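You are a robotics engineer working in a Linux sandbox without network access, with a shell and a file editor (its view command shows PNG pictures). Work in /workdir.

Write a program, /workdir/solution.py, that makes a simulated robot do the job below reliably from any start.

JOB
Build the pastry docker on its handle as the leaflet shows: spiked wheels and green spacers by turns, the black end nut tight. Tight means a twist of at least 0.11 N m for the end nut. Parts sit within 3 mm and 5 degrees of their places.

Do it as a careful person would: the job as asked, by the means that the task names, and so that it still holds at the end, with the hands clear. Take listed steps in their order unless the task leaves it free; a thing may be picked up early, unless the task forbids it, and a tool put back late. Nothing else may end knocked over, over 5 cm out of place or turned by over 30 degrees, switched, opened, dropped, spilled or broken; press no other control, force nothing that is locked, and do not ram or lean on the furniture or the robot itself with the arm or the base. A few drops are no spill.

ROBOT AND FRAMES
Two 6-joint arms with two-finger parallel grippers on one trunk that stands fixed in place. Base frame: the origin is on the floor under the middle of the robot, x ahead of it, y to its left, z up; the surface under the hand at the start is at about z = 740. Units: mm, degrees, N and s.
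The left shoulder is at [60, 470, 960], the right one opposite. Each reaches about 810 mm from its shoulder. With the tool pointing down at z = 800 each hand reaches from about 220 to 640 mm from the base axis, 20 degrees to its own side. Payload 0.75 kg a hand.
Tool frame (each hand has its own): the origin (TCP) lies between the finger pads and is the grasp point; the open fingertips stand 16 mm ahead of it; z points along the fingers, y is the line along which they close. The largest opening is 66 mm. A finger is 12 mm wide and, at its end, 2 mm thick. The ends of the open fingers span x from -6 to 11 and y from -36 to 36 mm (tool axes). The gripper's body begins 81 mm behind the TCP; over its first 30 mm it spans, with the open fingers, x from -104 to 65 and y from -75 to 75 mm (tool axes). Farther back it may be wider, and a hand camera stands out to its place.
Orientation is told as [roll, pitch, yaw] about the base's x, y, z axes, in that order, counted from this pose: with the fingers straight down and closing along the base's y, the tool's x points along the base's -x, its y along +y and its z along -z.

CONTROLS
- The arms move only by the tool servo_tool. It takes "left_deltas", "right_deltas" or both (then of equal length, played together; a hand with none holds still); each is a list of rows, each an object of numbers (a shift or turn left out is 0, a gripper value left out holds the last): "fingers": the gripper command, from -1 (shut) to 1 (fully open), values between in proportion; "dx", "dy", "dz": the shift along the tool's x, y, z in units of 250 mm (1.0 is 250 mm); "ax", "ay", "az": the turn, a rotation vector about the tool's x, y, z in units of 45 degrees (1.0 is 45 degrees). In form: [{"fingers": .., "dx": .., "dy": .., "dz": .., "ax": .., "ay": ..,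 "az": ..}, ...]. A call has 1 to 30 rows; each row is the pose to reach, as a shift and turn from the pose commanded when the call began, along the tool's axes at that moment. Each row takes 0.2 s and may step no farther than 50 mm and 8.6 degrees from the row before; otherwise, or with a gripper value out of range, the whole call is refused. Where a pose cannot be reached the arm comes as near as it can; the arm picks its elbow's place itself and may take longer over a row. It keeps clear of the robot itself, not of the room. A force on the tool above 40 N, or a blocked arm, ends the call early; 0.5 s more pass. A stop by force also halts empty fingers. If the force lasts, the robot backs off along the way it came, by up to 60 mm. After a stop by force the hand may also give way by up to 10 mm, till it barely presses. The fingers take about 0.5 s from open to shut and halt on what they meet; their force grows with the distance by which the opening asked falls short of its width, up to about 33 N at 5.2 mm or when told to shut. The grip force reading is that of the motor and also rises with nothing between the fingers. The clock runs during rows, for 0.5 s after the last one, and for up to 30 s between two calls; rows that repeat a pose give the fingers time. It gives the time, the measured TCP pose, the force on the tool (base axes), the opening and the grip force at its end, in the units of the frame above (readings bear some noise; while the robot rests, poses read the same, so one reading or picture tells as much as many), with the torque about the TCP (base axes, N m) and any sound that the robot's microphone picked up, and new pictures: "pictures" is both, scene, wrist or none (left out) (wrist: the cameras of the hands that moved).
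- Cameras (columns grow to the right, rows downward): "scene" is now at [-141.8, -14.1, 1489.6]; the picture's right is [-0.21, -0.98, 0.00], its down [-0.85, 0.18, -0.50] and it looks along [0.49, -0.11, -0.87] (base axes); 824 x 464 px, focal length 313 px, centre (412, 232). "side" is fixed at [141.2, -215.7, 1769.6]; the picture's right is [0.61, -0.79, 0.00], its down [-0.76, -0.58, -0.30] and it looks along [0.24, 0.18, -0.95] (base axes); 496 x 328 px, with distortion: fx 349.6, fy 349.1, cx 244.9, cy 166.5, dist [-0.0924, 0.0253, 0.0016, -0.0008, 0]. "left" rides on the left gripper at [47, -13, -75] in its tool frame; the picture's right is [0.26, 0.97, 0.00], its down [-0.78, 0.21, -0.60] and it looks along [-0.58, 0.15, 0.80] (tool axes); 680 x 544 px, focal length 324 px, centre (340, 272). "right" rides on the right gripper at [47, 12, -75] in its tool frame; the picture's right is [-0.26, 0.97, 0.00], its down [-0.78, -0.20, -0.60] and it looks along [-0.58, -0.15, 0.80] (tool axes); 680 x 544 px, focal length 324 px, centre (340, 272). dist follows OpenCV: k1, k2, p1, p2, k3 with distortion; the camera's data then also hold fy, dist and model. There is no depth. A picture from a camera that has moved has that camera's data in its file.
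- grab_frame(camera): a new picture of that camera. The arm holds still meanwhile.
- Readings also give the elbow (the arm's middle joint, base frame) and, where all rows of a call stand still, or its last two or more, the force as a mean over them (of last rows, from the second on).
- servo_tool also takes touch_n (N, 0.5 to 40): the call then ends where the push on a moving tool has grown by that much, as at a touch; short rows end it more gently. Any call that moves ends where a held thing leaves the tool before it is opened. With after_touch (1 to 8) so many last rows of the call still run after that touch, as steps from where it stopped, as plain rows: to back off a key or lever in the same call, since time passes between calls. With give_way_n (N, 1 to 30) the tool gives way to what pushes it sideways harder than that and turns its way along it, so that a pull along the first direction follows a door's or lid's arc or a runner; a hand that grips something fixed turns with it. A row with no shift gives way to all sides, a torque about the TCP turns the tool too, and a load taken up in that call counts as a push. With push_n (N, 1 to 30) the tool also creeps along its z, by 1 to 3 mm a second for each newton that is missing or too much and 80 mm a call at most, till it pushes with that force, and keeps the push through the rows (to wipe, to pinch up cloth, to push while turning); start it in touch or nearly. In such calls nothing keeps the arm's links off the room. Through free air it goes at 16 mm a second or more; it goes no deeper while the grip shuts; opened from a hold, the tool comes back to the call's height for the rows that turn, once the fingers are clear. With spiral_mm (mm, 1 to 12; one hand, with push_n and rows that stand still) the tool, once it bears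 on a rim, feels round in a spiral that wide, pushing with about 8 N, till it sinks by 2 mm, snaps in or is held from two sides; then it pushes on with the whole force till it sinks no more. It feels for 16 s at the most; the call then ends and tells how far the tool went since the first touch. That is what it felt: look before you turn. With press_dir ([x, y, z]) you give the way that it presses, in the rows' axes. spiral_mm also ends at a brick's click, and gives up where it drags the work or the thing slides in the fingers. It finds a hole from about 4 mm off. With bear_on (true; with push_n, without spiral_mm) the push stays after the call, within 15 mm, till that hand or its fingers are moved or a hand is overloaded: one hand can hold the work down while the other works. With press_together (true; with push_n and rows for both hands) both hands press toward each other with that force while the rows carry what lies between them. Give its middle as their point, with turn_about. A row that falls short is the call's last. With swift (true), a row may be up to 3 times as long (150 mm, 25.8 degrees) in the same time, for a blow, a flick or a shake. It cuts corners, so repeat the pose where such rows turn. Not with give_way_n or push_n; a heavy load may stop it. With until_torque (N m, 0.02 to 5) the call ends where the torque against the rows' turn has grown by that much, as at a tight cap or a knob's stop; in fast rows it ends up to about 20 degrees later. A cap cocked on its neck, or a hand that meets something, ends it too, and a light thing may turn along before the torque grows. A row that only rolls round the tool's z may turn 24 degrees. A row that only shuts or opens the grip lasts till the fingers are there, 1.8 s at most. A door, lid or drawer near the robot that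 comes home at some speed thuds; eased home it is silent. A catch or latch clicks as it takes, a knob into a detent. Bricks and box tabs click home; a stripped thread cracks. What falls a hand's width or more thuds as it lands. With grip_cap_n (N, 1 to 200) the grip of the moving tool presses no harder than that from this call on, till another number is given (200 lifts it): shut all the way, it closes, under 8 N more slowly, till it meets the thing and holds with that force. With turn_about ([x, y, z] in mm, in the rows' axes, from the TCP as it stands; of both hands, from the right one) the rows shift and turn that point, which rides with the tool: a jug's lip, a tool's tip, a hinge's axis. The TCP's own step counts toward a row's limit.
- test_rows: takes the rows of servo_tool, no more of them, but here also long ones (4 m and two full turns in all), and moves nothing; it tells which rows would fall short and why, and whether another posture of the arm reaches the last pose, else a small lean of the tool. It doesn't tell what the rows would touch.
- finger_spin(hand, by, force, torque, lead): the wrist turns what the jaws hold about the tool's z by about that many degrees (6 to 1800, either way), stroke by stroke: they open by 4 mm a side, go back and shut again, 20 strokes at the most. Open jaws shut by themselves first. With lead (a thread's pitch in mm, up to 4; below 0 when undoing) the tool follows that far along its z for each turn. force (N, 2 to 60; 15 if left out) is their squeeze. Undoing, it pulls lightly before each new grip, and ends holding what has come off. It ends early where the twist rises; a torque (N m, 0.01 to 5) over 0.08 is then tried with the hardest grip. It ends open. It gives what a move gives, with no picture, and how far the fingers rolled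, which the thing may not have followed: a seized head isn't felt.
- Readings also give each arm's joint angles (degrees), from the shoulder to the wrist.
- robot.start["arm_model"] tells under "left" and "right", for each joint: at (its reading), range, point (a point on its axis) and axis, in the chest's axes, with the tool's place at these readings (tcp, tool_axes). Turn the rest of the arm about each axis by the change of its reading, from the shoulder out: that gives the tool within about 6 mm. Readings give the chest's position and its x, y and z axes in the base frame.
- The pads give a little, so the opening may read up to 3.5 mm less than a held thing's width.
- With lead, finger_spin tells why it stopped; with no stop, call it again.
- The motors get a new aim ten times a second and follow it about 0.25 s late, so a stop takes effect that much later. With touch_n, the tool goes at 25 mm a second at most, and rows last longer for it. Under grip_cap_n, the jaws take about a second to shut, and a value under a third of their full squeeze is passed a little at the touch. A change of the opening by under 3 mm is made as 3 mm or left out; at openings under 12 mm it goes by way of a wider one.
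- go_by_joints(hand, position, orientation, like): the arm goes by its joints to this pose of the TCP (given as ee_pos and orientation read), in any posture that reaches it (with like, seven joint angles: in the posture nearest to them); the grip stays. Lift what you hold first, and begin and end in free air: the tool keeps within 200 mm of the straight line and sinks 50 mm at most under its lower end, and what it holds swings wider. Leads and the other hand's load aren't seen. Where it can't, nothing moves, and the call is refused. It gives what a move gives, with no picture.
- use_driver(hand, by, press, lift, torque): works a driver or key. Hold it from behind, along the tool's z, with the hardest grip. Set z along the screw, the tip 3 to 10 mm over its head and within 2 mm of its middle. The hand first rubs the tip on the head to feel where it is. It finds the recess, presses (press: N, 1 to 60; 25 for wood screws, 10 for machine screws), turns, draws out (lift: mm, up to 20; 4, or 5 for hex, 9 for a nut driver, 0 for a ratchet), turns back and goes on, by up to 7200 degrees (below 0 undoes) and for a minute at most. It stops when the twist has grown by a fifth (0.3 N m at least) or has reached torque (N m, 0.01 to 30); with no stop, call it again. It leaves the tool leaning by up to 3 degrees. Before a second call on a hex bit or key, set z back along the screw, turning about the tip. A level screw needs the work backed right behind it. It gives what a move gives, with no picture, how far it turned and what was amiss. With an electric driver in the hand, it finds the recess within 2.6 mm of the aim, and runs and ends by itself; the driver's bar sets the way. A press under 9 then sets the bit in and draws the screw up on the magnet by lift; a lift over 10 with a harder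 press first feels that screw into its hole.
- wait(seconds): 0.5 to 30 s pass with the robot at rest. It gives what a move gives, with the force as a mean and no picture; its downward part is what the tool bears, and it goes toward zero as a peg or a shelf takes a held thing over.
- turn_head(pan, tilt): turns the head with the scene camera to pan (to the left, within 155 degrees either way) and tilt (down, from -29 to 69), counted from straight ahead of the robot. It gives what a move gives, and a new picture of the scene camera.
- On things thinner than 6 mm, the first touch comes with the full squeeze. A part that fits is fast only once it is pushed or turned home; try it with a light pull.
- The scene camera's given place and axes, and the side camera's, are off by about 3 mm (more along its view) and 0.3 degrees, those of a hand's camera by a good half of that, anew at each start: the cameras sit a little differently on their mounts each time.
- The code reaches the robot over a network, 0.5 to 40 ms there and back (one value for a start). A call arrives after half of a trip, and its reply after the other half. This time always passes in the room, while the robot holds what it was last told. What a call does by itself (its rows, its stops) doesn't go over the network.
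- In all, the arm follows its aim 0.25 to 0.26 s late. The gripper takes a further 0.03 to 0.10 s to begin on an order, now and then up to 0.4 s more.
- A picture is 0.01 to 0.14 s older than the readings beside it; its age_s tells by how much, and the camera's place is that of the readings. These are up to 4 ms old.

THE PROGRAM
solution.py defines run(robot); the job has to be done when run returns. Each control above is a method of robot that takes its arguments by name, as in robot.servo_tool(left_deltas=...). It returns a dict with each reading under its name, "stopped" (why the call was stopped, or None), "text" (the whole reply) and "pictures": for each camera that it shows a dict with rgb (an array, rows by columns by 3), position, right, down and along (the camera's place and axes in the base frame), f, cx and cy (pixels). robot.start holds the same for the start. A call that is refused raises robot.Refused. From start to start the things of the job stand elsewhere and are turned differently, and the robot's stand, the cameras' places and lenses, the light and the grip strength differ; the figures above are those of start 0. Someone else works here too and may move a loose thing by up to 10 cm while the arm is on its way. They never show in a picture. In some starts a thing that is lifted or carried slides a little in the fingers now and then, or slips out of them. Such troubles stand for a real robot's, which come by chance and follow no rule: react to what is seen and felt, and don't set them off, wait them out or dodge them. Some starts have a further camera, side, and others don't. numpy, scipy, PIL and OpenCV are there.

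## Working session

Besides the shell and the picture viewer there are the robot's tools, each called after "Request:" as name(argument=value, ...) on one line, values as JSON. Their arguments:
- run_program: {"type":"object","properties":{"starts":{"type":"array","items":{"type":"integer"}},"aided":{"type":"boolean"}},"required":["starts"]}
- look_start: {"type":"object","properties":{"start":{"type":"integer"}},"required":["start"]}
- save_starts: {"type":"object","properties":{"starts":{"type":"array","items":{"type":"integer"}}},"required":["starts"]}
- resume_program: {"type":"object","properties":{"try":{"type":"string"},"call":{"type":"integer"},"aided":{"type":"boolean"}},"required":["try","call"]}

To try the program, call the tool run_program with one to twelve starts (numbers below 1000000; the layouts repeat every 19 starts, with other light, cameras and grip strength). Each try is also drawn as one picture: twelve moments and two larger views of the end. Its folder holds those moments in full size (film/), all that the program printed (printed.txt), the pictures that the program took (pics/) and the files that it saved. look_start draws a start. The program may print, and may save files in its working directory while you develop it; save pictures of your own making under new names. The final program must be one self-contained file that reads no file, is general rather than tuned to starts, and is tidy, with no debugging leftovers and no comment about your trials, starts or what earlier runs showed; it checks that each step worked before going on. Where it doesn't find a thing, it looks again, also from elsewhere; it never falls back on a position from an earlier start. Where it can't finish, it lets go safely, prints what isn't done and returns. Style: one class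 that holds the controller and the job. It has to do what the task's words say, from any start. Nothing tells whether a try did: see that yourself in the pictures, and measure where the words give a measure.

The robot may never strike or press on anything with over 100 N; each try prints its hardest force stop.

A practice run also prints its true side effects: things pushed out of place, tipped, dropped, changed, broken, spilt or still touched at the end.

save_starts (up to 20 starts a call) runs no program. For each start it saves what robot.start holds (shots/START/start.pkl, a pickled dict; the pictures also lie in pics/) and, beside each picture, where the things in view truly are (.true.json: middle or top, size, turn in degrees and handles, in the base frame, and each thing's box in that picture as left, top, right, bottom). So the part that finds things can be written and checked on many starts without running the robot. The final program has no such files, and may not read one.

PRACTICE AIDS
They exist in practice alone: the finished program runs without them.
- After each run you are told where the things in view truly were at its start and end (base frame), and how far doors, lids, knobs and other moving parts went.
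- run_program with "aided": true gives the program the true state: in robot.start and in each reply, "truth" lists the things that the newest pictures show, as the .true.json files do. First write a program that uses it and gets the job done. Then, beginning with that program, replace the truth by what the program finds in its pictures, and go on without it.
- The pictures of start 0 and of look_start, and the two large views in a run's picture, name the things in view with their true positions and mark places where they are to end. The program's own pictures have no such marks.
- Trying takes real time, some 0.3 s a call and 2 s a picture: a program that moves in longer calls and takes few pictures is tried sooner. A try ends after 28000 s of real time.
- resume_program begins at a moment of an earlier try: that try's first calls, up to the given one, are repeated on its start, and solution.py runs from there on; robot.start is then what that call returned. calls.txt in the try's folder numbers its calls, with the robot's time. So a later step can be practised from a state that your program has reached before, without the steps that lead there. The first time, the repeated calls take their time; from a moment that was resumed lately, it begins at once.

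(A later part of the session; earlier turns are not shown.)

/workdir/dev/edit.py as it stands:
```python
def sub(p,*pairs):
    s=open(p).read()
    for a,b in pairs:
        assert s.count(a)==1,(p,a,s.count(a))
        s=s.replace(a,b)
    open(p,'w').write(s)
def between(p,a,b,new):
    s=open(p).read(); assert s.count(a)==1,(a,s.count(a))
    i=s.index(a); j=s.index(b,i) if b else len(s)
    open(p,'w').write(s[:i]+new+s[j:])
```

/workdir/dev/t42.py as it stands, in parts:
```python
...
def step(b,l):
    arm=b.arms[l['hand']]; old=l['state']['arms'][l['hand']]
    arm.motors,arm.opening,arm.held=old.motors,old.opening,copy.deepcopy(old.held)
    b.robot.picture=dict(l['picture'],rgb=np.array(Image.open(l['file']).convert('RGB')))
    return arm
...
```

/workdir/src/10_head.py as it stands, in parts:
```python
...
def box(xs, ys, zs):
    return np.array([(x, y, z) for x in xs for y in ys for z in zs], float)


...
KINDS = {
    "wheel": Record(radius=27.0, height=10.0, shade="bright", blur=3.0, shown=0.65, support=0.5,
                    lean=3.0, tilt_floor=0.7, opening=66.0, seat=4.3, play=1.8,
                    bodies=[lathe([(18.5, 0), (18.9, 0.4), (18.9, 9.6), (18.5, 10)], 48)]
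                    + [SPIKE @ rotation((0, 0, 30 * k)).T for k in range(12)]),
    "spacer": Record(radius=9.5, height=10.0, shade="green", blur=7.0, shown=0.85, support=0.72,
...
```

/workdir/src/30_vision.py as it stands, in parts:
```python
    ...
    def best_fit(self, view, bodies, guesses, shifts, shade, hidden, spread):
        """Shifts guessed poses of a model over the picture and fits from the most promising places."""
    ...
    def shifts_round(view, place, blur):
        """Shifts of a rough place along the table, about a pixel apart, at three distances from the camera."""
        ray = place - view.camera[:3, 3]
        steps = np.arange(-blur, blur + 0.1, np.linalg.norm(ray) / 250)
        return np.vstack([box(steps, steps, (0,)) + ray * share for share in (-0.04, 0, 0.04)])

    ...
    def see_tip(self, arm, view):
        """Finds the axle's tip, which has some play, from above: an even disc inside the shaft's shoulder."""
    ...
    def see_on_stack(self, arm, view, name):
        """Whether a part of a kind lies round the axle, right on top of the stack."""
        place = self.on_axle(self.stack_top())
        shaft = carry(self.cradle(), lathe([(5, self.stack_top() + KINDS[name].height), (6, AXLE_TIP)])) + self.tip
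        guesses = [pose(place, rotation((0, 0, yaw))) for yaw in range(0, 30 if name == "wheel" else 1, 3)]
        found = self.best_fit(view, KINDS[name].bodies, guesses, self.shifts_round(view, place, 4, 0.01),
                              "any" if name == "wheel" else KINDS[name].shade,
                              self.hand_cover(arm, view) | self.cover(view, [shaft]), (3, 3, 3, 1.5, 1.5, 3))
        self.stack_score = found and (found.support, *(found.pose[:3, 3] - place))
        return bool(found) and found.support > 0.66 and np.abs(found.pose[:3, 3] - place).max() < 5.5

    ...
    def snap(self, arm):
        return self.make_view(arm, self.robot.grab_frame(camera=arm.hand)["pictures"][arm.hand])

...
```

```bash
cd /workdir && cat src/40_plan.py && cat src/50_job.py
```

```text
    # ------------------------------------------------------------ planning

    def clearance(self, arm, tool, opening, besides=None, stack_top=None):
        """How far the hand, its load and the forearm stay from all things but one part."""
        fingers = np.vstack([(body[:, None] * share + body * (1 - share)).reshape(-1, 3)
                             for body in finger_bodies(opening) for share in (0.1, 0.26, 0.42)])
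        load = carry(arm.held.grip, drum(arm.held.kind)) if arm.held else np.zeros((0, 3))
        wrist = carry(tool, arm.wrist)
        forearm = np.linspace(wrist, (wrist + arm.shoulder) / 2, 12) - (0, 0, 40)
        points = np.vstack([carry(tool, np.vstack([HAND * (1, -arm.side, 1), fingers, load])), forearm])
        gaps = [gap_to_box(points, DECK)]
        gaps += [gap_to_post(points - self.place_of(part), KINDS[part.kind].radius, KINDS[part.kind].height)
                 for part in self.parts if part is not besides]
        if self.cradle_found:
            local = carry(inverse(self.cradle()), points)
            gaps += [gap_to_box(local, body) for body in CRADLE + HANDLE]
            gaps.append(gap_to_post(local, KINDS["wheel"].radius, stack_top or self.stack_top()))
            foot = max(LEAFLET_FOOT, carry(inverse(self.cradle()), tool[:3, 3])[0] + 45)
            gaps.append((foot + LEAFLET_LEAN * local[:, 2] - local[:, 0]).min())
        return min(gaps)

    @staticmethod
    def grasp_pose(name, place, yaw, pitch):
        """The tool's pose with the fingertips just over the table, on either side of a part."""
        axes = tool_axes(yaw, pitch)
        height = TABLE + 1.0 - (box((-0.4, 9.4), (0,), (FINGERTIP,)) @ axes[2]).min()
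        across = KINDS[name].seat - 0.06 * pitch
        along = (TABLE + 5 - height - across * axes[2, 0]) / axes[2, 2]
        return pose((*(place - axes @ (across, 0, along))[:2], height), axes)

    def aim_grasp(self, grasp):
        """Fits a grasp to its part. An upright pad spans two of a wheel's spikes; a leaning one takes one squarely."""
        if grasp.part.kind == "wheel":
            spike = grasp.part.yaw + (0 if grasp.pitch else 15)
            grasp.yaw += (spike - grasp.yaw + 15) % 30 - 15
        grasp.tool = self.grasp_pose(grasp.part.kind, self.place_of(grasp.part), grasp.yaw, grasp.pitch)

    def grasp_cost(self, arm, name, tool, besides=None, stack_top=None):
        """What a cramped or stretched grasp costs; endless where it cannot be done."""
        stretch = np.linalg.norm(carry(tool, arm.wrist) - arm.shoulder)
        room = self.clearance(arm, tool, KINDS[name].opening, besides, stack_top) if stretch < REACH else 0
        if room < 3 or any(self.motors_for(arm, nudged(tool, (0, 0, up))) is None for up in (0, HOVER)):
            return np.inf
        return 5 * max(0, 14 - room) + max(0, stretch - REACH + 20)

    def plan_grasp(self, part, former=None, stack_top=None):
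        """The cheapest way to take a part, or None. Only an upright right hand goes on to the axle."""
        options = []
        for arm in self.arms.values():
            for pitch in (0, 8, -8, 15, -15, 22, -22, 30, -30, 36, -36, -42):
                for yaw in range(-180, 180, 30 if part.kind == "wheel" else 15):
                    option = Record(part=part, arm=arm, yaw=yaw, pitch=pitch, direct=arm.hand == "right" and not pitch)
                    self.aim_grasp(option)
                    option.cost = (0 if option.direct else 35) + 0.8 * abs(pitch) + 0.15 * abs(option.yaw)
                    if former and self.same_grasp(option, former):
                        option.cost -= 20
                    options.append(option)
        best = Record(cost=np.inf)
        for option in sorted(options, key=lambda option: option.cost):
            if option.cost >= best.cost:
                break
            option.cost += self.grasp_cost(option.arm, part.kind, option.tool, part, stack_top)
            best = min(best, option, key=lambda option: option.cost)
        return best if np.isfinite(best.cost) else None

    @staticmethod
    def same_grasp(grasp, other):
        return grasp.arm is other.arm and grasp.pitch == other.pitch and abs(grasp.yaw - other.yaw) < 10

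    def plan_relay(self, arm, yaw, pitch):
        """Where, and at what yaw, to set a held part down so that the right hand can take it upright."""
        name, best = arm.held.kind, Record(cost=np.inf)
        options = [Record(place=place, yaw=turned, cost=np.linalg.norm(place - self.tool(arm)[:3, 3]) / 20 + cost)
                   for place in box(np.arange(262, 480, 15), np.arange(-330, 40, 15), (TABLE,))
                   for turned, cost in ((yaw, 0), (0, 10), (-45 * arm.side, 10))]
        for option in sorted(options, key=lambda option: option.cost):
            if option.cost >= best.cost:
                break
            option.cost += self.grasp_cost(arm, name, self.grasp_pose(name, option.place, option.yaw, pitch))
            if option.cost < best.cost:
                option.cost += self.grasp_cost(self.arms["right"], name, self.grasp_pose(name, option.place, 0, 0),
                                               stack_top=SHOULDER)
            best = min(best, option, key=lambda option: option.cost)
        if not np.isfinite(best.cost):
            raise Setback(f"there is no free place to set a {name} down")
        return best.place, best.yaw

    def overhead(self, arm, tool):
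        """The pose above this one at the height of travel, drawn in where the arm is too short."""
        raised = nudged(tool, (0, 0, max(0.0, TRAVEL_HEIGHT - tool[2, 3])))
        wrist = carry(raised, arm.wrist) - arm.shoulder
        span = np.sqrt((REACH - 6) ** 2 - wrist[2] ** 2)
        return nudged(raised, -wrist * (1, 1, 0) * max(0.0, 1 - span / np.linalg.norm(wrist[:2])))

    def travel(self, arm, goal):
        """Takes the tool to a pose: directly where the way is clear, else over the top of everything."""
        ends = [self.motors_for(arm, tool) for tool in (goal, self.overhead(arm, goal))]
        if ends[0] is None or ends[1] is None:
            raise Setback(f"the {arm.hand} arm cannot reach that far")
        path = self.sweep(arm, arm.motors, ends[0], 25)
        gaps = [self.clearance(arm, self.tool(arm, motors), arm.opening) for motors in [arm.motors] + path]
        if min(gaps) < min(12, gaps[0] - 1, gaps[-1] - 1) or min(gaps) < 3:
            path = self.line(arm, arm.motors, self.overhead(arm, self.tool(arm)), 25)
            path += self.sweep(arm, path[-1], ends[1], 30)
            path += self.line(arm, path[-1], goal, 25)
        self.follow(arm, path, settle=1)

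    def park(self, arm):
        """Takes a hand to its own side, out of the way."""
        parked = pose((270, 340 * arm.side, 980), tool_axes(0))
        if np.linalg.norm(difference(self.tool(arm), parked)[:3]) > 40:
            self.slide(arm, self.overhead(arm, self.tool(arm)), 25)
            self.travel(arm, parked)

    def make_room(self, arm):
        self.park(self.arms["left" if arm.hand == "right" else "right"])

    # ------------------------------------------------------------ fetching a part

    def survey(self, hand, places):
        """Looks the table over from a few places."""
        arm = self.arms[hand]
        self.make_room(arm)
        for x, y, z, yaw, pitch in places[hand]:
            goal = pose((x, y, z), tool_axes(yaw, pitch))
            if self.motors_for(arm, goal) is not None:
                self.travel(arm, goal)
                self.look(arm)

    def choose(self, name, most_doubts):
        """The best grasp of any part of a kind, or None. A part that the growing stack would block comes first."""
        best = (np.inf, None)
        for part in self.parts:
            place = self.place_of(part)
            doubts = sum(kind == name and np.linalg.norm(place - where) < 25 for kind, where in self.doubts)
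            local = carry(inverse(self.cradle()), place)
            maybe_drawn = local[0] > LEAFLET_FOOT - 20 and not part.solid
            grasp = part.kind == name and doubts <= most_doubts and not maybe_drawn and self.plan_grasp(part)
            if grasp:
                later = self.plan_grasp(part, stack_top=SHOULDER) if np.linalg.norm(local) < 140 else grasp
                urgency = 3 * (later.cost - grasp.cost) if later else 300
                cost = grasp.cost - urgency + 30 * doubts + 100 / (1 + part.seen) ** 2
                best = min(best, (cost, grasp), key=lambda option: option[0])
        return best[1]

    def find(self, name):
        """A grasp of a part of a kind, if need be after looking the table over again."""
        grasp = self.choose(name, 1)
        for places in (SURVEY, SECOND_SURVEY):
            for hand in reversed(HANDS) if name == "wheel" else HANDS:
                if not grasp:
                    self.survey(hand, places)
                    grasp = self.choose(name, 1 if places is SURVEY and hand == "right" else ATTEMPTS)
        if not grasp:
            raise Setback(f"no {name} was found within reach")
        return grasp

    def look_at(self, arm, part):
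        if not any(other is part for other in self.look(arm).parts):
            self.drop_part(part)
            raise Setback(f"the {part.kind} is not where it was seen")

    def hover(self, grasp):
        """Brings a hand over a part and plans the grasp anew from what it sees there."""
        for _ in range(4):
            self.make_room(grasp.arm)
            self.travel(grasp.arm, nudged(grasp.tool, (0, 0, HOVER)))
            self.look_at(grasp.arm, grasp.part)
            former, grasp = grasp, self.plan_grasp(grasp.part, grasp)
            if not grasp:
                break
            if self.same_grasp(grasp, former) and np.linalg.norm(difference(grasp.tool, former.tool)[:3]) < 15:
                return grasp
        raise Setback(f"there is no way to take the {former.part.kind}")

    def land(self, arm, goal, within):
        """Brings the tool to a pose at the table without bearing down on it. Tells whether it got down."""
        self.slide(arm, goal, 6)
        if self.tool(arm)[2, 3] < goal[2, 3] + 6:
            self.place_exactly(arm, goal, (within, 1.0), tries=2)
        short = self.tool(arm)[2, 3] - goal[2, 3]
        if short > 1.0:
            self.follow(arm, [arm.motors])
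        if short < 3.5:
            self.place_exactly(arm, nudged(goal, (0, 0, max(short, 0.0))), (within, 1.2), tries=4)
        return short < 3.5

    def pick(self, grasp):
        """Takes a part off the table, looking at it twice on the way. Returns the grasp that holds it."""
        part, kind = grasp.part, KINDS[grasp.part.kind]
        self.doubts.append((part.kind, self.place_of(part)))
        grasp = self.hover(grasp)
        arm, close = grasp.arm, (0, 0, kind.height + 14)
        if abs(arm.opening - kind.opening) > 3:
            self.set_fingers(arm, kind.opening)
        self.slide(arm, nudged(grasp.tool, close), settle=1)
        self.look_at(arm, part)
        self.aim_grasp(grasp)
        if self.clearance(arm, grasp.tool, kind.opening, part) < 1:
            raise Setback(f"there is no room to take the {part.kind}")
        self.place_exactly(arm, nudged(grasp.tool, close), (2.5, 6))
        if not self.land(arm, grasp.tool, kind.play):
            raise Setback(f"the fingers do not get down beside the {part.kind}")
        self.take_hold(arm, part.kind, pose(self.place_of(part), rotation((0, 0, part.yaw))))
        self.drop_part(part)
        self.doubts.pop()
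        self.slide(arm, nudged(grasp.tool, (0, 0, 35)), 10, settle=1)
        self.see_held(arm, self.snap(arm))
        return grasp

    def take_hold(self, arm, name, where):
        grip = inverse(self.tool(arm)) @ where
        self.set_fingers(arm, 0)
        if abs(arm.opening + 1.5 - 2 * KINDS[name].radius) > 4:
            raise Setback(f"the fingers did not close on the {name}")
        arm.held = Record(kind=name, grip=nudged(grip, (0, -grip[1, 3], 0)))

    def let_go(self, arm, opening):
        arm.held = None
        self.set_fingers(arm, opening)

    def set_down(self, arm):
        """Sets the held part down where the right hand can take it upright."""
        name = arm.held.kind
        pitch = np.degrees(np.arcsin(self.tool(arm)[2, 0]))
        place, yaw = self.plan_relay(arm, self.yaw_of(arm), pitch)
        axes = tool_axes(yaw, pitch)
        self.travel(arm, pose(place + (0, 0, 35) - axes @ arm.held.grip[:3, 3], axes))
        self.see_held(arm, self.look(arm))
        goal = pose(place - axes @ arm.held.grip[:3, 3], axes)
        self.land(arm, goal, 6)
        self.let_go(arm, KINDS[name].opening)
        self.add_part(name, place).solid = True
        self.slide(arm, nudged(goal, (0, 0, HOVER)), settle=1)
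        self.look(arm)

    def fetch(self, name):
        """Gets a part of a kind into the upright right hand."""
        for _ in range(3):
            grasp = self.pick(self.find(name))
            if grasp.direct:
                return
            self.set_down(grasp.arm)
        raise Setback(f"the right hand cannot take the {name} upright")

    # ------------------------------------------------------------ at the axle

    def yaw_of(self, arm):
        return heading(self.tool(arm)[:3, 1] @ rotation((0, 0, 90)))

    def height_of_held(self, arm):
        return (self.tool(arm) @ arm.held.grip)[2, 3] - TABLE

    def on_axle(self, height):
        """The point of the axle's line at a height over the table."""
        return carry(self.cradle(), (0, 0, height)) + self.tip * min(1.0, height / AXLE_TIP)

    def over_axle(self, arm, height, yaw=None):
        """The right hand's pose that has the held part, or one that it might hold, round the axle."""
        grip = arm.held.grip[:3, 3] if arm.held else (4, 0, FINGERTIP + 1)
        axes = tool_axes(self.state[14] + 15 if yaw is None else yaw)
        return pose(self.on_axle(height) - axes @ grip, axes)

    def go_to_axle(self, arm, goal):
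        """Brings the hand to the axle, and with the posture the joint errors that were measured there."""
        self.make_room(arm)
        self.travel(arm, goal)
        self.state[arm.errors], self.state[12:15] = self.state_at_axle[arm.errors], self.state_at_axle[12:15]

    def measure_axle(self):
        """Looks the table over, then measures the cradle from the posture in which the right hand works at it."""
        arm = self.arms["right"]
        for hand in reversed(HANDS):
            self.survey(hand, SURVEY)
        if not self.cradle_found:
            self.survey("right", SECOND_SURVEY)
        if not self.cradle_found:
            raise Setback("the handle's cradle was not found")
        shown = []
        for height in (50, 24, 8):
            self.travel(arm, self.over_axle(arm, AXLE_TIP + height))
            shown.append(self.look(arm).shows_cradle)
        if not any(shown[1:]):
            self.cradle_found = False
            raise Setback("the handle's cradle is not where it was seen")
        self.state_at_axle = self.state[:15].copy()

    def beside_tip(self, arm, yaw, aside=(38, 9.5)):
        """The pose from which the camera looks straight down on the tip, past the held part."""
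        axes = self.over_axle(arm, AXLE_TIP, yaw)[:3, :3]
        return pose(self.on_axle(AXLE_TIP + 7) - axes @ (*aside, arm.held.grip[2, 3]), axes)

    def meet_tip(self, arm, yaw, within, depth):
        """Lines the held part up with the tip by sight and lowers it that far past the tip's end."""
        for aside in ((38, 9.5), (36, 20), (36, -3)):
            self.place_exactly(arm, self.beside_tip(arm, yaw, aside), (3, 3))
            view = self.snap(arm)
            if self.see_held(arm, view) and self.see_tip(arm, view):
                break
        else:
            raise Setback(f"the {arm.held.kind} and the axle's tip cannot be made out")
        goal = self.over_axle(arm, AXLE_TIP + 3.5, yaw)
        goal = nudged(goal, difference(self.tool(arm), self.tool(arm, self.dip(arm, 3.5)))[:3] * (1, 1, 0))
        self.slide(arm, nudged(goal, (0, 0, 1.5)), 12)
        self.place_exactly(arm, goal, (within, 1.5), tries=12)
        self.follow(arm, [self.dip(arm, self.height_of_held(arm) - AXLE_TIP + depth)])

    def thread(self, arm):
        """Lowers the held part along the axle on to the stack and lets go of it."""
        self.go_to_axle(arm, self.beside_tip(arm, None))
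        low = max(self.stack_top() + 2, LOWEST_RELEASE)
        for _ in range(4):
            self.meet_tip(arm, None, 1.1, 7)
            if self.height_of_held(arm) < AXLE_TIP - 3.5:
                self.slide(arm, self.over_axle(arm, low), 9)
                if self.height_of_held(arm) < low + 4:
                    self.let_go(arm, FULL_OPENING)
                    self.slide(arm, self.over_axle(arm, AXLE_TIP + 10))
                    return
            self.slide(arm, self.over_axle(arm, AXLE_TIP + 9), 12)
        raise Setback(f"the {arm.held.kind} does not go on the axle")

    def is_on_axle(self, arm, name):
        """Looks whether a part of a kind has come to lie on top of the stack."""
        height = AXLE_TIP + (20 if name == "nut" else 10)
        if np.linalg.norm(difference(self.tool(arm), self.over_axle(arm, height))) > 15:
            self.go_to_axle(arm, self.over_axle(arm, height))
        for yaw in (15, -15):
            self.place_exactly(arm, self.over_axle(arm, height, self.state[14] + yaw), (12, 6))
            view = self.snap(arm)
            if name == "nut":
                self.nut = self.see_between_fingers(arm, view, name, pose(self.on_axle(NUT_SEAT + 4)))
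            if self.nut is not None or name != "nut" and self.see_on_stack(arm, view, name):
                return True
        return False

    # ------------------------------------------------------------ the nut

    def start_nut(self, arm):
        """Sets the held nut on the tip and gives it a first turn, until its thread has caught."""
        self.go_to_axle(arm, self.over_axle(arm, AXLE_TIP + 16))
        for _ in range(3):
            self.place_exactly(arm, self.over_axle(arm, AXLE_TIP + 9, self.yaw_of(arm)), (8, 3))
            self.roll(arm, -STROKE, 23)
            self.meet_tip(arm, self.yaw_of(arm), 0.5, 2.3)
            self.roll(arm, STROKE, 11, until_torque=0.1)
            if self.holds_fast(arm):
                self.nut = self.tool(arm) @ arm.held.grip
                return
        self.slide(arm, self.over_axle(arm, AXLE_TIP + 12, self.yaw_of(arm)))
        raise Setback("the nut's thread does not catch")

    def holds_fast(self, arm):
        """Pulls lightly on the nut: if its thread has caught, the wheels come along."""
        height, before = self.height_of_held(arm), self.snap(arm)
        for _ in range(4):
            if self.height_of_held(arm) < height + 2.5:
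                self.follow(arm, [self.dip(arm, self.height_of_held(arm) - height - 4)])
        if not self.came_along(arm, before, self.snap(arm)):
            return False
        self.follow(arm, [self.dip(arm, self.height_of_held(arm) - height)])
        return True

    def regrip_nut(self, arm):
        """Lets go of the nut, turns the wrist back, finds the nut and takes it round its middle."""
        self.let_go(arm, KINDS["nut"].opening)
        self.roll(arm, -STROKE, 23)
        for _ in range(3):
            seen = self.see_between_fingers(arm, self.snap(arm), "nut", self.nut)
            self.nut = self.nut if seen is None else seen
            axes = tool_axes(self.yaw_of(arm))
            goal = pose(np.r_[self.nut[:2, 3], TABLE + NUT_SEAT] - axes @ (KINDS["nut"].seat, 0, FINGERTIP), axes)
            near = np.linalg.norm(difference(goal, self.tool(arm))[:3]) < 10
            self.place_exactly(arm, goal, (0.9, 1.3))
            if seen is not None and near:
                break
        self.take_hold(arm, "nut", self.nut)

    def try_twist(self, arm, idle):
        """Turns the held nut on in small steps. Returns the twist that it bears over the last two of them."""
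        twists = []
        while len(twists) < 2 or len(twists) < 8 and 0.04 < min(twists[-2:]) < TWIST + TWIST_MARGIN:
            self.roll(arm, arm.command[5] + 3, 3)
            twists.append(arm.twist - idle)
        return min(twists[-2:])

    def tighten_nut(self, arm):
        """Runs the nut down stroke by stroke, until it is on its seat and bears the twist."""
        idle = []
        for _ in range(16):
            self.regrip_nut(arm)
            if self.nut[2, 3] < TABLE + NUT_SEAT + 2:
                self.twist = self.try_twist(arm, np.median(idle) if idle else IDLE_TWIST)
                if self.twist >= TWIST + TWIST_MARGIN:
                    return self.let_go(arm, FULL_OPENING)
            if not self.roll(arm, STROKE, 11, until_torque=0.1):
                idle.append(arm.twist)
            self.nut = pose((self.tool(arm) @ arm.held.grip)[:3, 3])
        raise Setback("the nut does not get tight")

    # ------------------------------------------------------------ the whole job

    def recover(self):
        """Empties the hands and raises them: a part on the axle stays there, any other is set down."""
        for arm in self.arms.values():
            if arm.held and self.nut is None:
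                self.slide(arm, self.overhead(arm, self.tool(arm)))
                self.set_down(arm)
            if arm.fingers < -0.9:
                self.let_go(arm, min(FULL_OPENING, max(arm.opening + 20, 36)))
            if self.tool(arm)[2, 3] < TRAVEL_HEIGHT - 10:
                self.slide(arm, self.overhead(arm, self.tool(arm)), settle=1)
            if self.cradle_found:
                self.look(arm)

    def put_on(self, name, again):
        """Puts the next part on the axle, unless an earlier attempt has left it there."""
        arm = self.arms["right"]
        if not (again and self.stack and self.is_on_axle(arm, name)):
            self.fetch(name)
            if name == "nut":
                self.start_nut(arm)
            else:
                self.thread(arm)
                if not self.is_on_axle(arm, name):
                    raise Setback(f"the {name} is not on the stack")
        if name == "nut":
            self.tighten_nut(arm)
        self.stack.append(name)

    def persist(self, step):
        """Does a step of the job, starting it again after each setback. Tells whether it got done."""
        for attempt in range(ATTEMPTS):
            try:
                if attempt:
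                    self.recover()
                step(attempt > 0)
                return True
            except (Setback, self.robot.Refused) as setback:
                print(f"Setback: {setback}.")
        return False

    def withdraw(self):
        self.recover()
        for arm in self.arms.values():
            self.park(arm)

    def build(self):
        if self.persist(lambda again: self.measure_axle()):
            for name in ORDER:
                if not self.persist(lambda again: self.put_on(name, again)):
                    break
        clear = self.persist(lambda again: self.withdraw())
        if len(self.stack) == len(ORDER):
            print(f"The docker is built; its nut bore a twist of {self.twist:.2f} N m.")
        else:
            print("Not done. Still to be put on or tightened: " + ", ".join(ORDER[len(self.stack):]) + ".")
        if not clear:
            print("Not done: the hands could not be emptied and taken clear.")


def run(robot):
    DockerBuilder(robot).build()
```

```bash
cd /workdir && cat dev/wrap.py && cat dev/replay.py && cat mk.sh && cat dev/keep.sh && cat dev/t43.py && cat dev/t42.py && ls . kept | head -60
```

```text
# ---------------------------------------------------------------- development wrapper
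import pickle, copy, time, traceback
import builtins
LOG = open('log.txt', 'w')
def print(*a):
    builtins.print(*a, file=LOG, flush=True)
    if str(a[0])[:1].isupper() and not str(a[0]).startswith('Trace'): builtins.print(*a)
np.set_printoptions(suppress=True, linewidth=220, precision=1)
NAME = {'spiked wheel': 'wheel', 'green spacer': 'spacer', 'end nut': 'nut'}


class Spy:
    def __init__(s, robot):
        s.robot, s.start, s.Refused, s.n, s.truth, s.log = robot, robot.start, robot.Refused, 0, robot.start.get('truth'), []

    def __getattr__(s, name):
        def call(**kw):
            s.n += 1
            reply = getattr(s.robot, name)(**kw)
            if name == 'grab_frame':
                s.truth = reply.get('truth'); s.picture = reply['pictures']
            elif name not in ('servo_tool',) or reply['stopped'] or 'sound' in reply or 'heard' in reply['text']:
                print(f'  [{s.n}] {name}', {k: v for k, v in kw.items() if 'deltas' not in k}, 'stopped:', reply['stopped'], '|', ' / '.join(l for l in reply['text'].split('\n') if not l.startswith(('left_', 'right_', 'chest', 'head', 'clock')))[:600])
            s.log.append((s.n, name, kw, {k: v for k, v in reply.items() if k not in ('pictures',)}))
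            return reply
        return call


class Dev(DockerBuilder):
    def __init__(s, robot):
        s.looks = []; s.depth = 0
        super().__init__(Spy(robot))

    def say(s, *a):
        print(f"[{s.robot.n} t={s.reply['clock']:.0f}]", *a)

    def snapshot(s):
        return copy.deepcopy({k: v for k, v in s.__dict__.items() if k not in ('robot', 'looks', 'reply')})

    def snap(s, arm):
        before = s.snapshot()
        view = super().snap(arm)
        picture = s.robot.picture[arm.hand]
        s.looks.append(dict(n=s.robot.n, hand=arm.hand, state=before, truth=s.robot.truth, picture={k: v for k, v in picture.items() if k != 'rgb'}))
        return view

    def flying(s):
        if not any(a.held for a in s.arms.values()): return ''
        c = [t for t in s.robot.log[-1][3].get('truth') or [] if t['name'] in NAME and t['centre'][2] > 750]
        return max(c, key=lambda t: t['centre'][2])['centre'] if c else ''

    def true_cradle(s):
        for t in s.robot.truth or []:
            if t['name'] == 'docker handle':
                a = np.radians(t['yaw'] + 90)
                return np.r_[np.array(t['centre'][:2]) - 83.6 * np.array([np.cos(a), np.sin(a)]), t['yaw'] + 90]

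    def look(s, arm):
        before = s.tool(arm); t0 = time.process_time()
        view = super().look(arm)
        text = ''
        for p in view.parts:
            c = [s.place_of(p)[:2] - t['centre'][:2] for t in s.robot.truth or [] if NAME.get(t['name']) == p.kind]
            text += ' ' + p.kind[0] + (str(np.round(min(c, key=np.linalg.norm)).astype(int)) if c else '')
        c = s.true_cradle()
        s.say('look', arm.hand, 'at', s.tool(arm)[:3, 3], 'moved', difference(s.tool(arm), before), 'cradle', view.shows_cradle, '' if c is None else s.state[12:15] - c, text, 'map', ''.join(sorted(p.kind[0] for p in s.parts)), f'{time.process_time() - t0:.1f}s')
        return view

    def see_held(s, arm, view):
        before = arm.held.grip
        ok = super().see_held(arm, view)
        s.say('  held', ok, s.held_score and round(s.held_score, 2), arm.held.grip[:3, 3] if arm.held else None, 'change', difference(arm.held.grip, before) if arm.held else None, 'opening', arm.opening)
        return ok

    def see_tip(s, arm, view):
        r = super().see_tip(arm, view)
        s.say('  tip', s.tip, r, np.round(np.array(s.tip_score, float) * 100), [(t['centre'], t.get('tilt')) for t in s.robot.truth or [] if t['name'] == 'docker handle'])
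        return r

    def follow(s, arm, path, settle=0):
        goal = s.tool(arm, path[-1]); n = len(path)
        r = super().follow(arm, path, settle)
        if VERBOSE: s.say('  move', arm.hand, n, 'to', goal[:3, 3], 'miss', difference(s.tool(arm), goal), 'F', arm.force, s.flying())
        return r

    def see_on_stack(s, arm, view, name):
        r = super().see_on_stack(arm, view, name)
        s.say('  stack', name, r, np.round(s.stack_score, 2).tolist())
        return r

    def came_along(s, *a):
        r = super().came_along(*a)
        s.say('  along', r, np.round(s.along_score, 3).tolist(), s.true_nut())
        return r

    def true_nut(s):
        return [(t['centre'], t['yaw'], t.get('tilt')) for t in s.reply.get('truth') or [] if t['name'] in ('end nut', 'docker handle')]

    def roll(s, arm, angle, pace, **options):
        r = super().roll(arm, angle, pace, **options)
        s.say('  roll', round(angle, 1), pace, options or '', 'j6', round(arm.motors[5], 1), 'tool', s.tool(arm)[:3, 3], 'Fz', arm.force[2], 'Tz', s.reply['right_wrist_torque'][2], 'open', arm.opening, arm.squeeze, r or '', s.true_nut())
        return r

    def set_fingers(s, arm, opening):
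        r = super().set_fingers(arm, opening)
        if VERBOSE or opening == 0: s.say('  fingers', arm.hand, opening, '->', arm.opening, arm.squeeze, 'F', arm.force, s.reply['stopped'] or '')
        return r

    def pick(s, grasp):
        s.say('PICK', grasp.part.kind, s.place_of(grasp.part)[:2], grasp.arm.hand, f'yaw {grasp.yaw:.0f} pitch {grasp.pitch} cost {grasp.cost:.0f}')
        r = super().pick(grasp)
        s.say('picked', r.arm.hand, f'yaw {r.yaw:.0f} pitch {r.pitch} cost {r.cost:.0f}')
        return r


def announce(name):
    def method(s, *a, **k):
        if name not in ('land', 'try_twist'): s.say(name.upper())
        r = getattr(DockerBuilder, name)(s, *a, **k)
        if r is not None and (name, r) != ('land', True): s.say(name, '->', r)
        return r
    setattr(Dev, name, method)


for _name in ('set_down', 'thread', 'start_nut', 'regrip_nut', 'tighten_nut', 'survey', 'recover', 'is_on_axle', 'land', 'try_twist'):
    announce(_name)
VERBOSE = True


def run(robot):
    b = Dev(robot)
    try:
        b.build()
    except Exception:
        print(traceback.format_exc()); builtins.print(traceback.format_exc()[-200:])
    finally:
        pickle.dump(dict(looks=b.looks, log=b.robot.log, final=b.snapshot(), start={k: v for k, v in robot.start.items()}), open('log.pkl', 'wb'))


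def resumed(robot, run, n):
    """A builder in the state that it had before picture n of an earlier try."""
    d = pickle.load(open(f'/workdir/runs/{run}/log.pkl', 'rb'))
    b = Dev.__new__(Dev)
    b.__dict__.update([l for l in d['looks'] if l['n'] == n][0]['state'])
    b.robot = Spy(robot); b.looks = []; b.robot.n = n - 1
    b.robot.log.append((0, 'start', {}, {k: v for k, v in robot.start.items() if k != 'pictures'}))
    b.note(robot.start)
    for hand, arm in b.arms.items():
        if not hasattr(arm, 'command'):
            arm.command = b.solve(arm, commanded(run, n - 1, hand), arm.motors); arm.trim = np.zeros(6)
    return b


def finish(b):
    pickle.dump(dict(looks=b.looks, log=b.robot.log, final=b.snapshot(), start=None), open('log.pkl', 'wb'))

def commanded(run, upto, hand='right'):
    d = pickle.load(open(f'/workdir/runs/{run}/log.pkl', 'rb'))
    cmd = DockerBuilder.read_pose(d['start'], hand)
    for n, name, kw, r in d['log']:
        if n > upto: break
        rows = kw.get(hand + '_deltas')
        if rows:
            w = rows[-1]
            cmd = cmd @ pose([250 * w.get(k, 0) for k in ('dx', 'dy', 'dz')], rotation([45 * w.get(k, 0) for k in ('ax', 'ay', 'az')]))
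        if name == 'servo_tool' and r['stopped']: cmd = DockerBuilder.read_pose(r, hand)
    return cmd


import sys,glob,pickle,copy,time; sys.path.insert(0,'/workdir/dev'); sys.path.insert(0,'/workdir')
from core import *
from PIL import Image
np.set_printoptions(suppress=True,linewidth=220,precision=2)
NAME={'spiked wheel':'wheel','green spacer':'spacer','end nut':'nut'}
class Fake:
    def __init__(s,start,picture=None,hand=None): s.start=start; s.picture=picture; s.hand=hand
    def grab_frame(s,camera): return {'pictures':{camera:s.picture}}
def load(run):
    d=pickle.load(open(f'/workdir/runs/{run}/log.pkl','rb'))
    files=[f for f in sorted(glob.glob(f'/workdir/runs/{run}/kept/*.png'),key=lambda f:int(f.split('/')[-1].split('_')[0])) if not f.split('/')[-1].startswith('000')]
    files=[f for f in files if 'scene' not in f and 'side' not in f]
    assert len(files)>=len(d['looks']),(len(files),len(d['looks']))
    for l,f in zip(d['looks'],files[len(files)-len(d['looks']):]): l['file']=f
    d['at']={l['n']:l for l in d['looks']}
    return d
def restore(d,l,cls=None):
    if isinstance(l,int): l=d['at'][l]
    b=(cls or DockerBuilder).__new__(cls or DockerBuilder); b.__dict__.update(copy.deepcopy(l['state']))
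    b.robot=Fake(d['start'],dict(l['picture'],rgb=np.array(Image.open(l['file']).convert('RGB'))))
    return b,b.arms[l['hand']]
def draw(view,sets,crop=None,scale=3):
    img=cv2.resize(view.rgb.astype(np.uint8),None,fx=scale,fy=scale,interpolation=cv2.INTER_CUBIC)
    for px,col in sets:
        for p in np.atleast_2d(px): cv2.circle(img,tuple(int(v) for v in np.round(p*scale-0.5)),1,col,-1)
    if crop: img=img[crop[1]*scale:crop[3]*scale,crop[0]*scale:crop[2]*scale]
    return img
def save(imgs,name='/tmp/o.png',cols=None):
    cols=cols or len(imgs); h=max(i.shape[0] for i in imgs); w=max(i.shape[1] for i in imgs)
    out=np.zeros((h*((len(imgs)+cols-1)//cols),w*cols,3),np.uint8)
    for k,i in enumerate(imgs): out[k//cols*h:k//cols*h+i.shape[0],k%cols*w:k%cols*w+i.shape[1]]=i
    Image.fromarray(out).save(name)
#!/bin/sh
# mk.sh dev|final [extra file]
cd /workdir
cat src/[0-9]*.py > dev/core.py
if [ "$1" = final ]; then cp dev/core.py solution.py; else cat dev/core.py dev/wrap.py $2 > solution.py; fi
python3 -c "import ast;ast.parse(open('solution.py').read())" && wc -l solution.py
#!/bin/sh
for r in /workdir/runs/$1*; do [ -d $r/kept ] || { mkdir $r/kept; cp $r/pics/*.png $r/kept/; }; done
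from t42 import *
import re
for run in sorted(glob.glob('runs/'+sys.argv[1]+'*')):
    d=load(run[5:]); b=measured(d); c=true_cradle(d); res={}
    for n in map(int,re.findall(r'\[(\d+) t=\d+\]   stack',open(run+'/log.txt').read())):
        l=d['at'][n]; arm=step(b,l); view=b.snap(arm)
        on=[t['centre'][2] for t in l['truth'] if t['name'] in NAME and np.linalg.norm(np.array(t['centre'][:2])-c[:2])<5]
        count=int(round((max(on)-769)/9.9)) if on else 0
        for k in (count-1,count):
            if 0<=k<9:
                b.stack=ORDER[:k]; b.tip=np.zeros(3); r=b.see_on_stack(arm,view,ORDER[k]); s=b.stack_score or (0,0,0,0)
                res.setdefault((ORDER[k],k<count),[]).append((*s,r))
                if r!=(k<count): print('WRONG',run,n,k,count,np.array(s))
    print(run[5:],end=' ')
    for (name,yes),v in sorted(res.items()):
        v=np.array(v,float)
        if yes: print(name,'yes: min %.2f off %.1f %.1f |'%(v[:,0].min(),np.abs(v[:,1:3]).max(),np.abs(v[:,3]).max()),end=' ')
        else: w=v[np.abs(v[:,1:4]).max(1)<7]; print(name,'no: max %.2f |'%w[:,0].max(initial=0),end=' ')
    print()
from replay import *
def step(b,l):
    arm=b.arms[l['hand']]; old=l['state']['arms'][l['hand']]
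    arm.motors,arm.opening,arm.held=old.motors,old.opening,copy.deepcopy(old.held)
    b.robot.picture=dict(l['picture'],rgb=np.array(Image.open(l['file']).convert('RGB')))
    return arm
def true_cradle(d):
    t=[t for l in d['looks'] for t in l['truth'] if t['name']=='docker handle'][0]; a=np.radians(t['yaw']+90)
    return np.r_[np.array(t['centre'][:2])-83.6*np.array([np.cos(a),np.sin(a)]),t['yaw']+90]
def measured(d,verbose=False):
    b=DockerBuilder(Fake(d['start']))
    for l in d['looks'][:9]:
        arm=step(b,l); b.stud_score=None; t0=time.time(); v=b.look(arm)
        if verbose and b.stud_score is not None: print('   ',l['n'],l['hand'],v.shows_cradle,np.array(b.stud_score,float),b.state[12:15]-true_cradle(d),'%.1fs'%(time.time()-t0))
    return b
if __name__=='__main__':
  for run in sorted(glob.glob('runs/'+sys.argv[1]+'*')):
    d=load(run[5:]); b=measured(d,len(sys.argv)>2); dz=[]; tips=[]
    for l in d['looks'][9:]:
        old=l['state']['arms']['right']
        if l['hand']!='right' or not old.held: continue
        arm=b.arms['right']; arm.motors=old.motors; p=(b.tool(arm)@old.held.grip)[:3,3]+(0,0,KINDS[old.held.kind].height/2)
        if p[2]<870 or np.linalg.norm(p[:2]-b.state[12:14])<25: continue
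        t=min([t for t in l['truth'] if NAME.get(t['name'])==old.held.kind],key=lambda t:np.linalg.norm(p-t['centre'])); dz.append(p[2]-t['centre'][2])
        if len(tips)<2: step(b,l); b.foot*=0; b.tip_sightings=0; b.see_tip(arm,b.snap(arm)); tips.append(np.r_[b.foot[:2],b.tip_score])
    print(run[5:],'dz %.1f'%np.mean(dz),*tips)
.:
dev
mk.sh
pics
runs
shots
solution.py
src
start0
truth.pyls: cannot access 'kept': No such file or directory
```

```bash
cd /workdir && python3 - <<'E'
import sys; sys.path.insert(0,'dev')
from edit import *
sub('src/30_vision.py',
("""        found = self.best_fit(view, KINDS[name].bodies, guesses, self.shifts_round(view, place, 4, 0.01),
                              "any" if name == "wheel" else KINDS[name].shade,
""","""        shifts = box(np.arange(-4, 4.1, 0.5), np.arange(-4, 4.1, 0.5), (-1.5, 0, 1.5))
        found = self.best_fit(view, KINDS[name].bodies, guesses, shifts, "any" if name == "wheel" else KINDS[name].shade,
"""))
sub('dev/wrap.py',("np.round(s.stack_score, 2).tolist())","s.stack_score and np.round(s.stack_score, 2).tolist())"))
sub('dev/t42.py',("step(b,l); b.foot*=0; b.tip_sightings=0; b.see_tip(arm,b.snap(arm)); tips.append(np.r_[b.foot[:2],b.tip_score])","step(b,l); b.see_tip(arm,b.snap(arm)); tips.append(np.r_[b.tip[:2],b.tip_score])"))
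E
./mk.sh dev; (time python3 dev/t42.py 024) 2>&1 | cut -c1-200 | head -30; (time python3 dev/t43.py 024) 2>&1 | cut -c1-200 | head -50
```

```text
1486 solution.py
024_start20 dz -0.9 [-0.2  -0.2   0.65  0.37] [ 0.6  -1.    0.76  0.34]
024_start21 dz -0.8 [ 0.4  -0.4   0.76  0.41] [1.6  1.   0.84 0.35]
024_start27 dz -0.5 [0.4  0.8  0.52 0.38] [ 0.4  -1.2   0.75  0.47]
024_start29 dz -1.1 [-0.6   0.2   0.7   0.42] [0.6  1.   0.77 0.41]
024_start30 dz -1.0 [-0.2  -0.2   0.79  0.42] [-0.6   1.2   0.9   0.33]
024_start33 dz -1.1 [-0.   -1.2   0.79  0.44] [-0.4  -0.6   0.85  0.41]
024_start34 dz -0.7 [-0.4   0.2   0.77  0.46] [-0.6   0.8   0.85  0.47]
024_start35 dz -0.4 [-0.4  -0.    0.74  0.41] [-0.2   1.4   0.84  0.43]
024_start36 dz -1.3 [-0.2  -0.6   0.78  0.47] [ 0.6  -0.2   0.9   0.39]
024_start37 dz -0.1 [-0.   -0.    0.68  0.4 ] [ 0.2  -1.8   0.89  0.41]

real	1m18.896s
user	1m17.978s
sys	0m3.311s
024_start20 spacer no: max 0.32 | spacer yes: min 0.92 off 2.2 2.1 | wheel no: max 0.58 | wheel yes: min 0.79 off 2.1 0.8 | 
024_start21 spacer no: max 0.32 | spacer yes: min 0.93 off 2.3 1.8 | wheel no: max 0.40 | wheel yes: min 0.84 off 2.7 0.6 | 
024_start27 spacer no: max 0.31 | spacer yes: min 0.91 off 1.7 1.8 | wheel no: max 0.36 | wheel yes: min 0.80 off 1.6 1.5 | 
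024_start29 spacer no: max 0.33 | spacer yes: min 0.92 off 2.2 1.7 | wheel no: max 0.35 | wheel yes: min 0.81 off 3.1 1.1 | 
024_start30 spacer no: max 0.27 | spacer yes: min 0.93 off 1.8 1.7 | wheel no: max 0.43 | wheel yes: min 0.84 off 2.2 1.3 | 
024_start33 spacer no: max 0.32 | spacer yes: min 0.93 off 1.4 1.9 | wheel no: max 0.39 | wheel yes: min 0.85 off 1.6 0.9 | 
024_start34 spacer no: max 0.36 | spacer yes: min 0.90 off 2.5 2.1 | wheel no: max 0.44 | wheel yes: min 0.88 off 2.1 1.3 | 
024_start35 spacer no: max 0.39 | spacer yes: min 0.89 off 2.9 5.4 | wheel no: max 0.45 | wheel yes: min 0.79 off 2.2 1.7 | 
024_start36 spacer no: max 0.35 | spacer yes: min 0.90 off 2.0 2.4 | wheel no: max 0.35 | wheel yes: min 0.85 off 1.2 1.5 | 
024_start37 spacer no: max 0.35 | spacer yes: min 0.95 off 2.0 1.2 | wheel no: max 0.40 | wheel yes: min 0.84 off 2.2 0.5 | 

real	1m56.789s
user	1m54.718s
sys	0m5.379s
```

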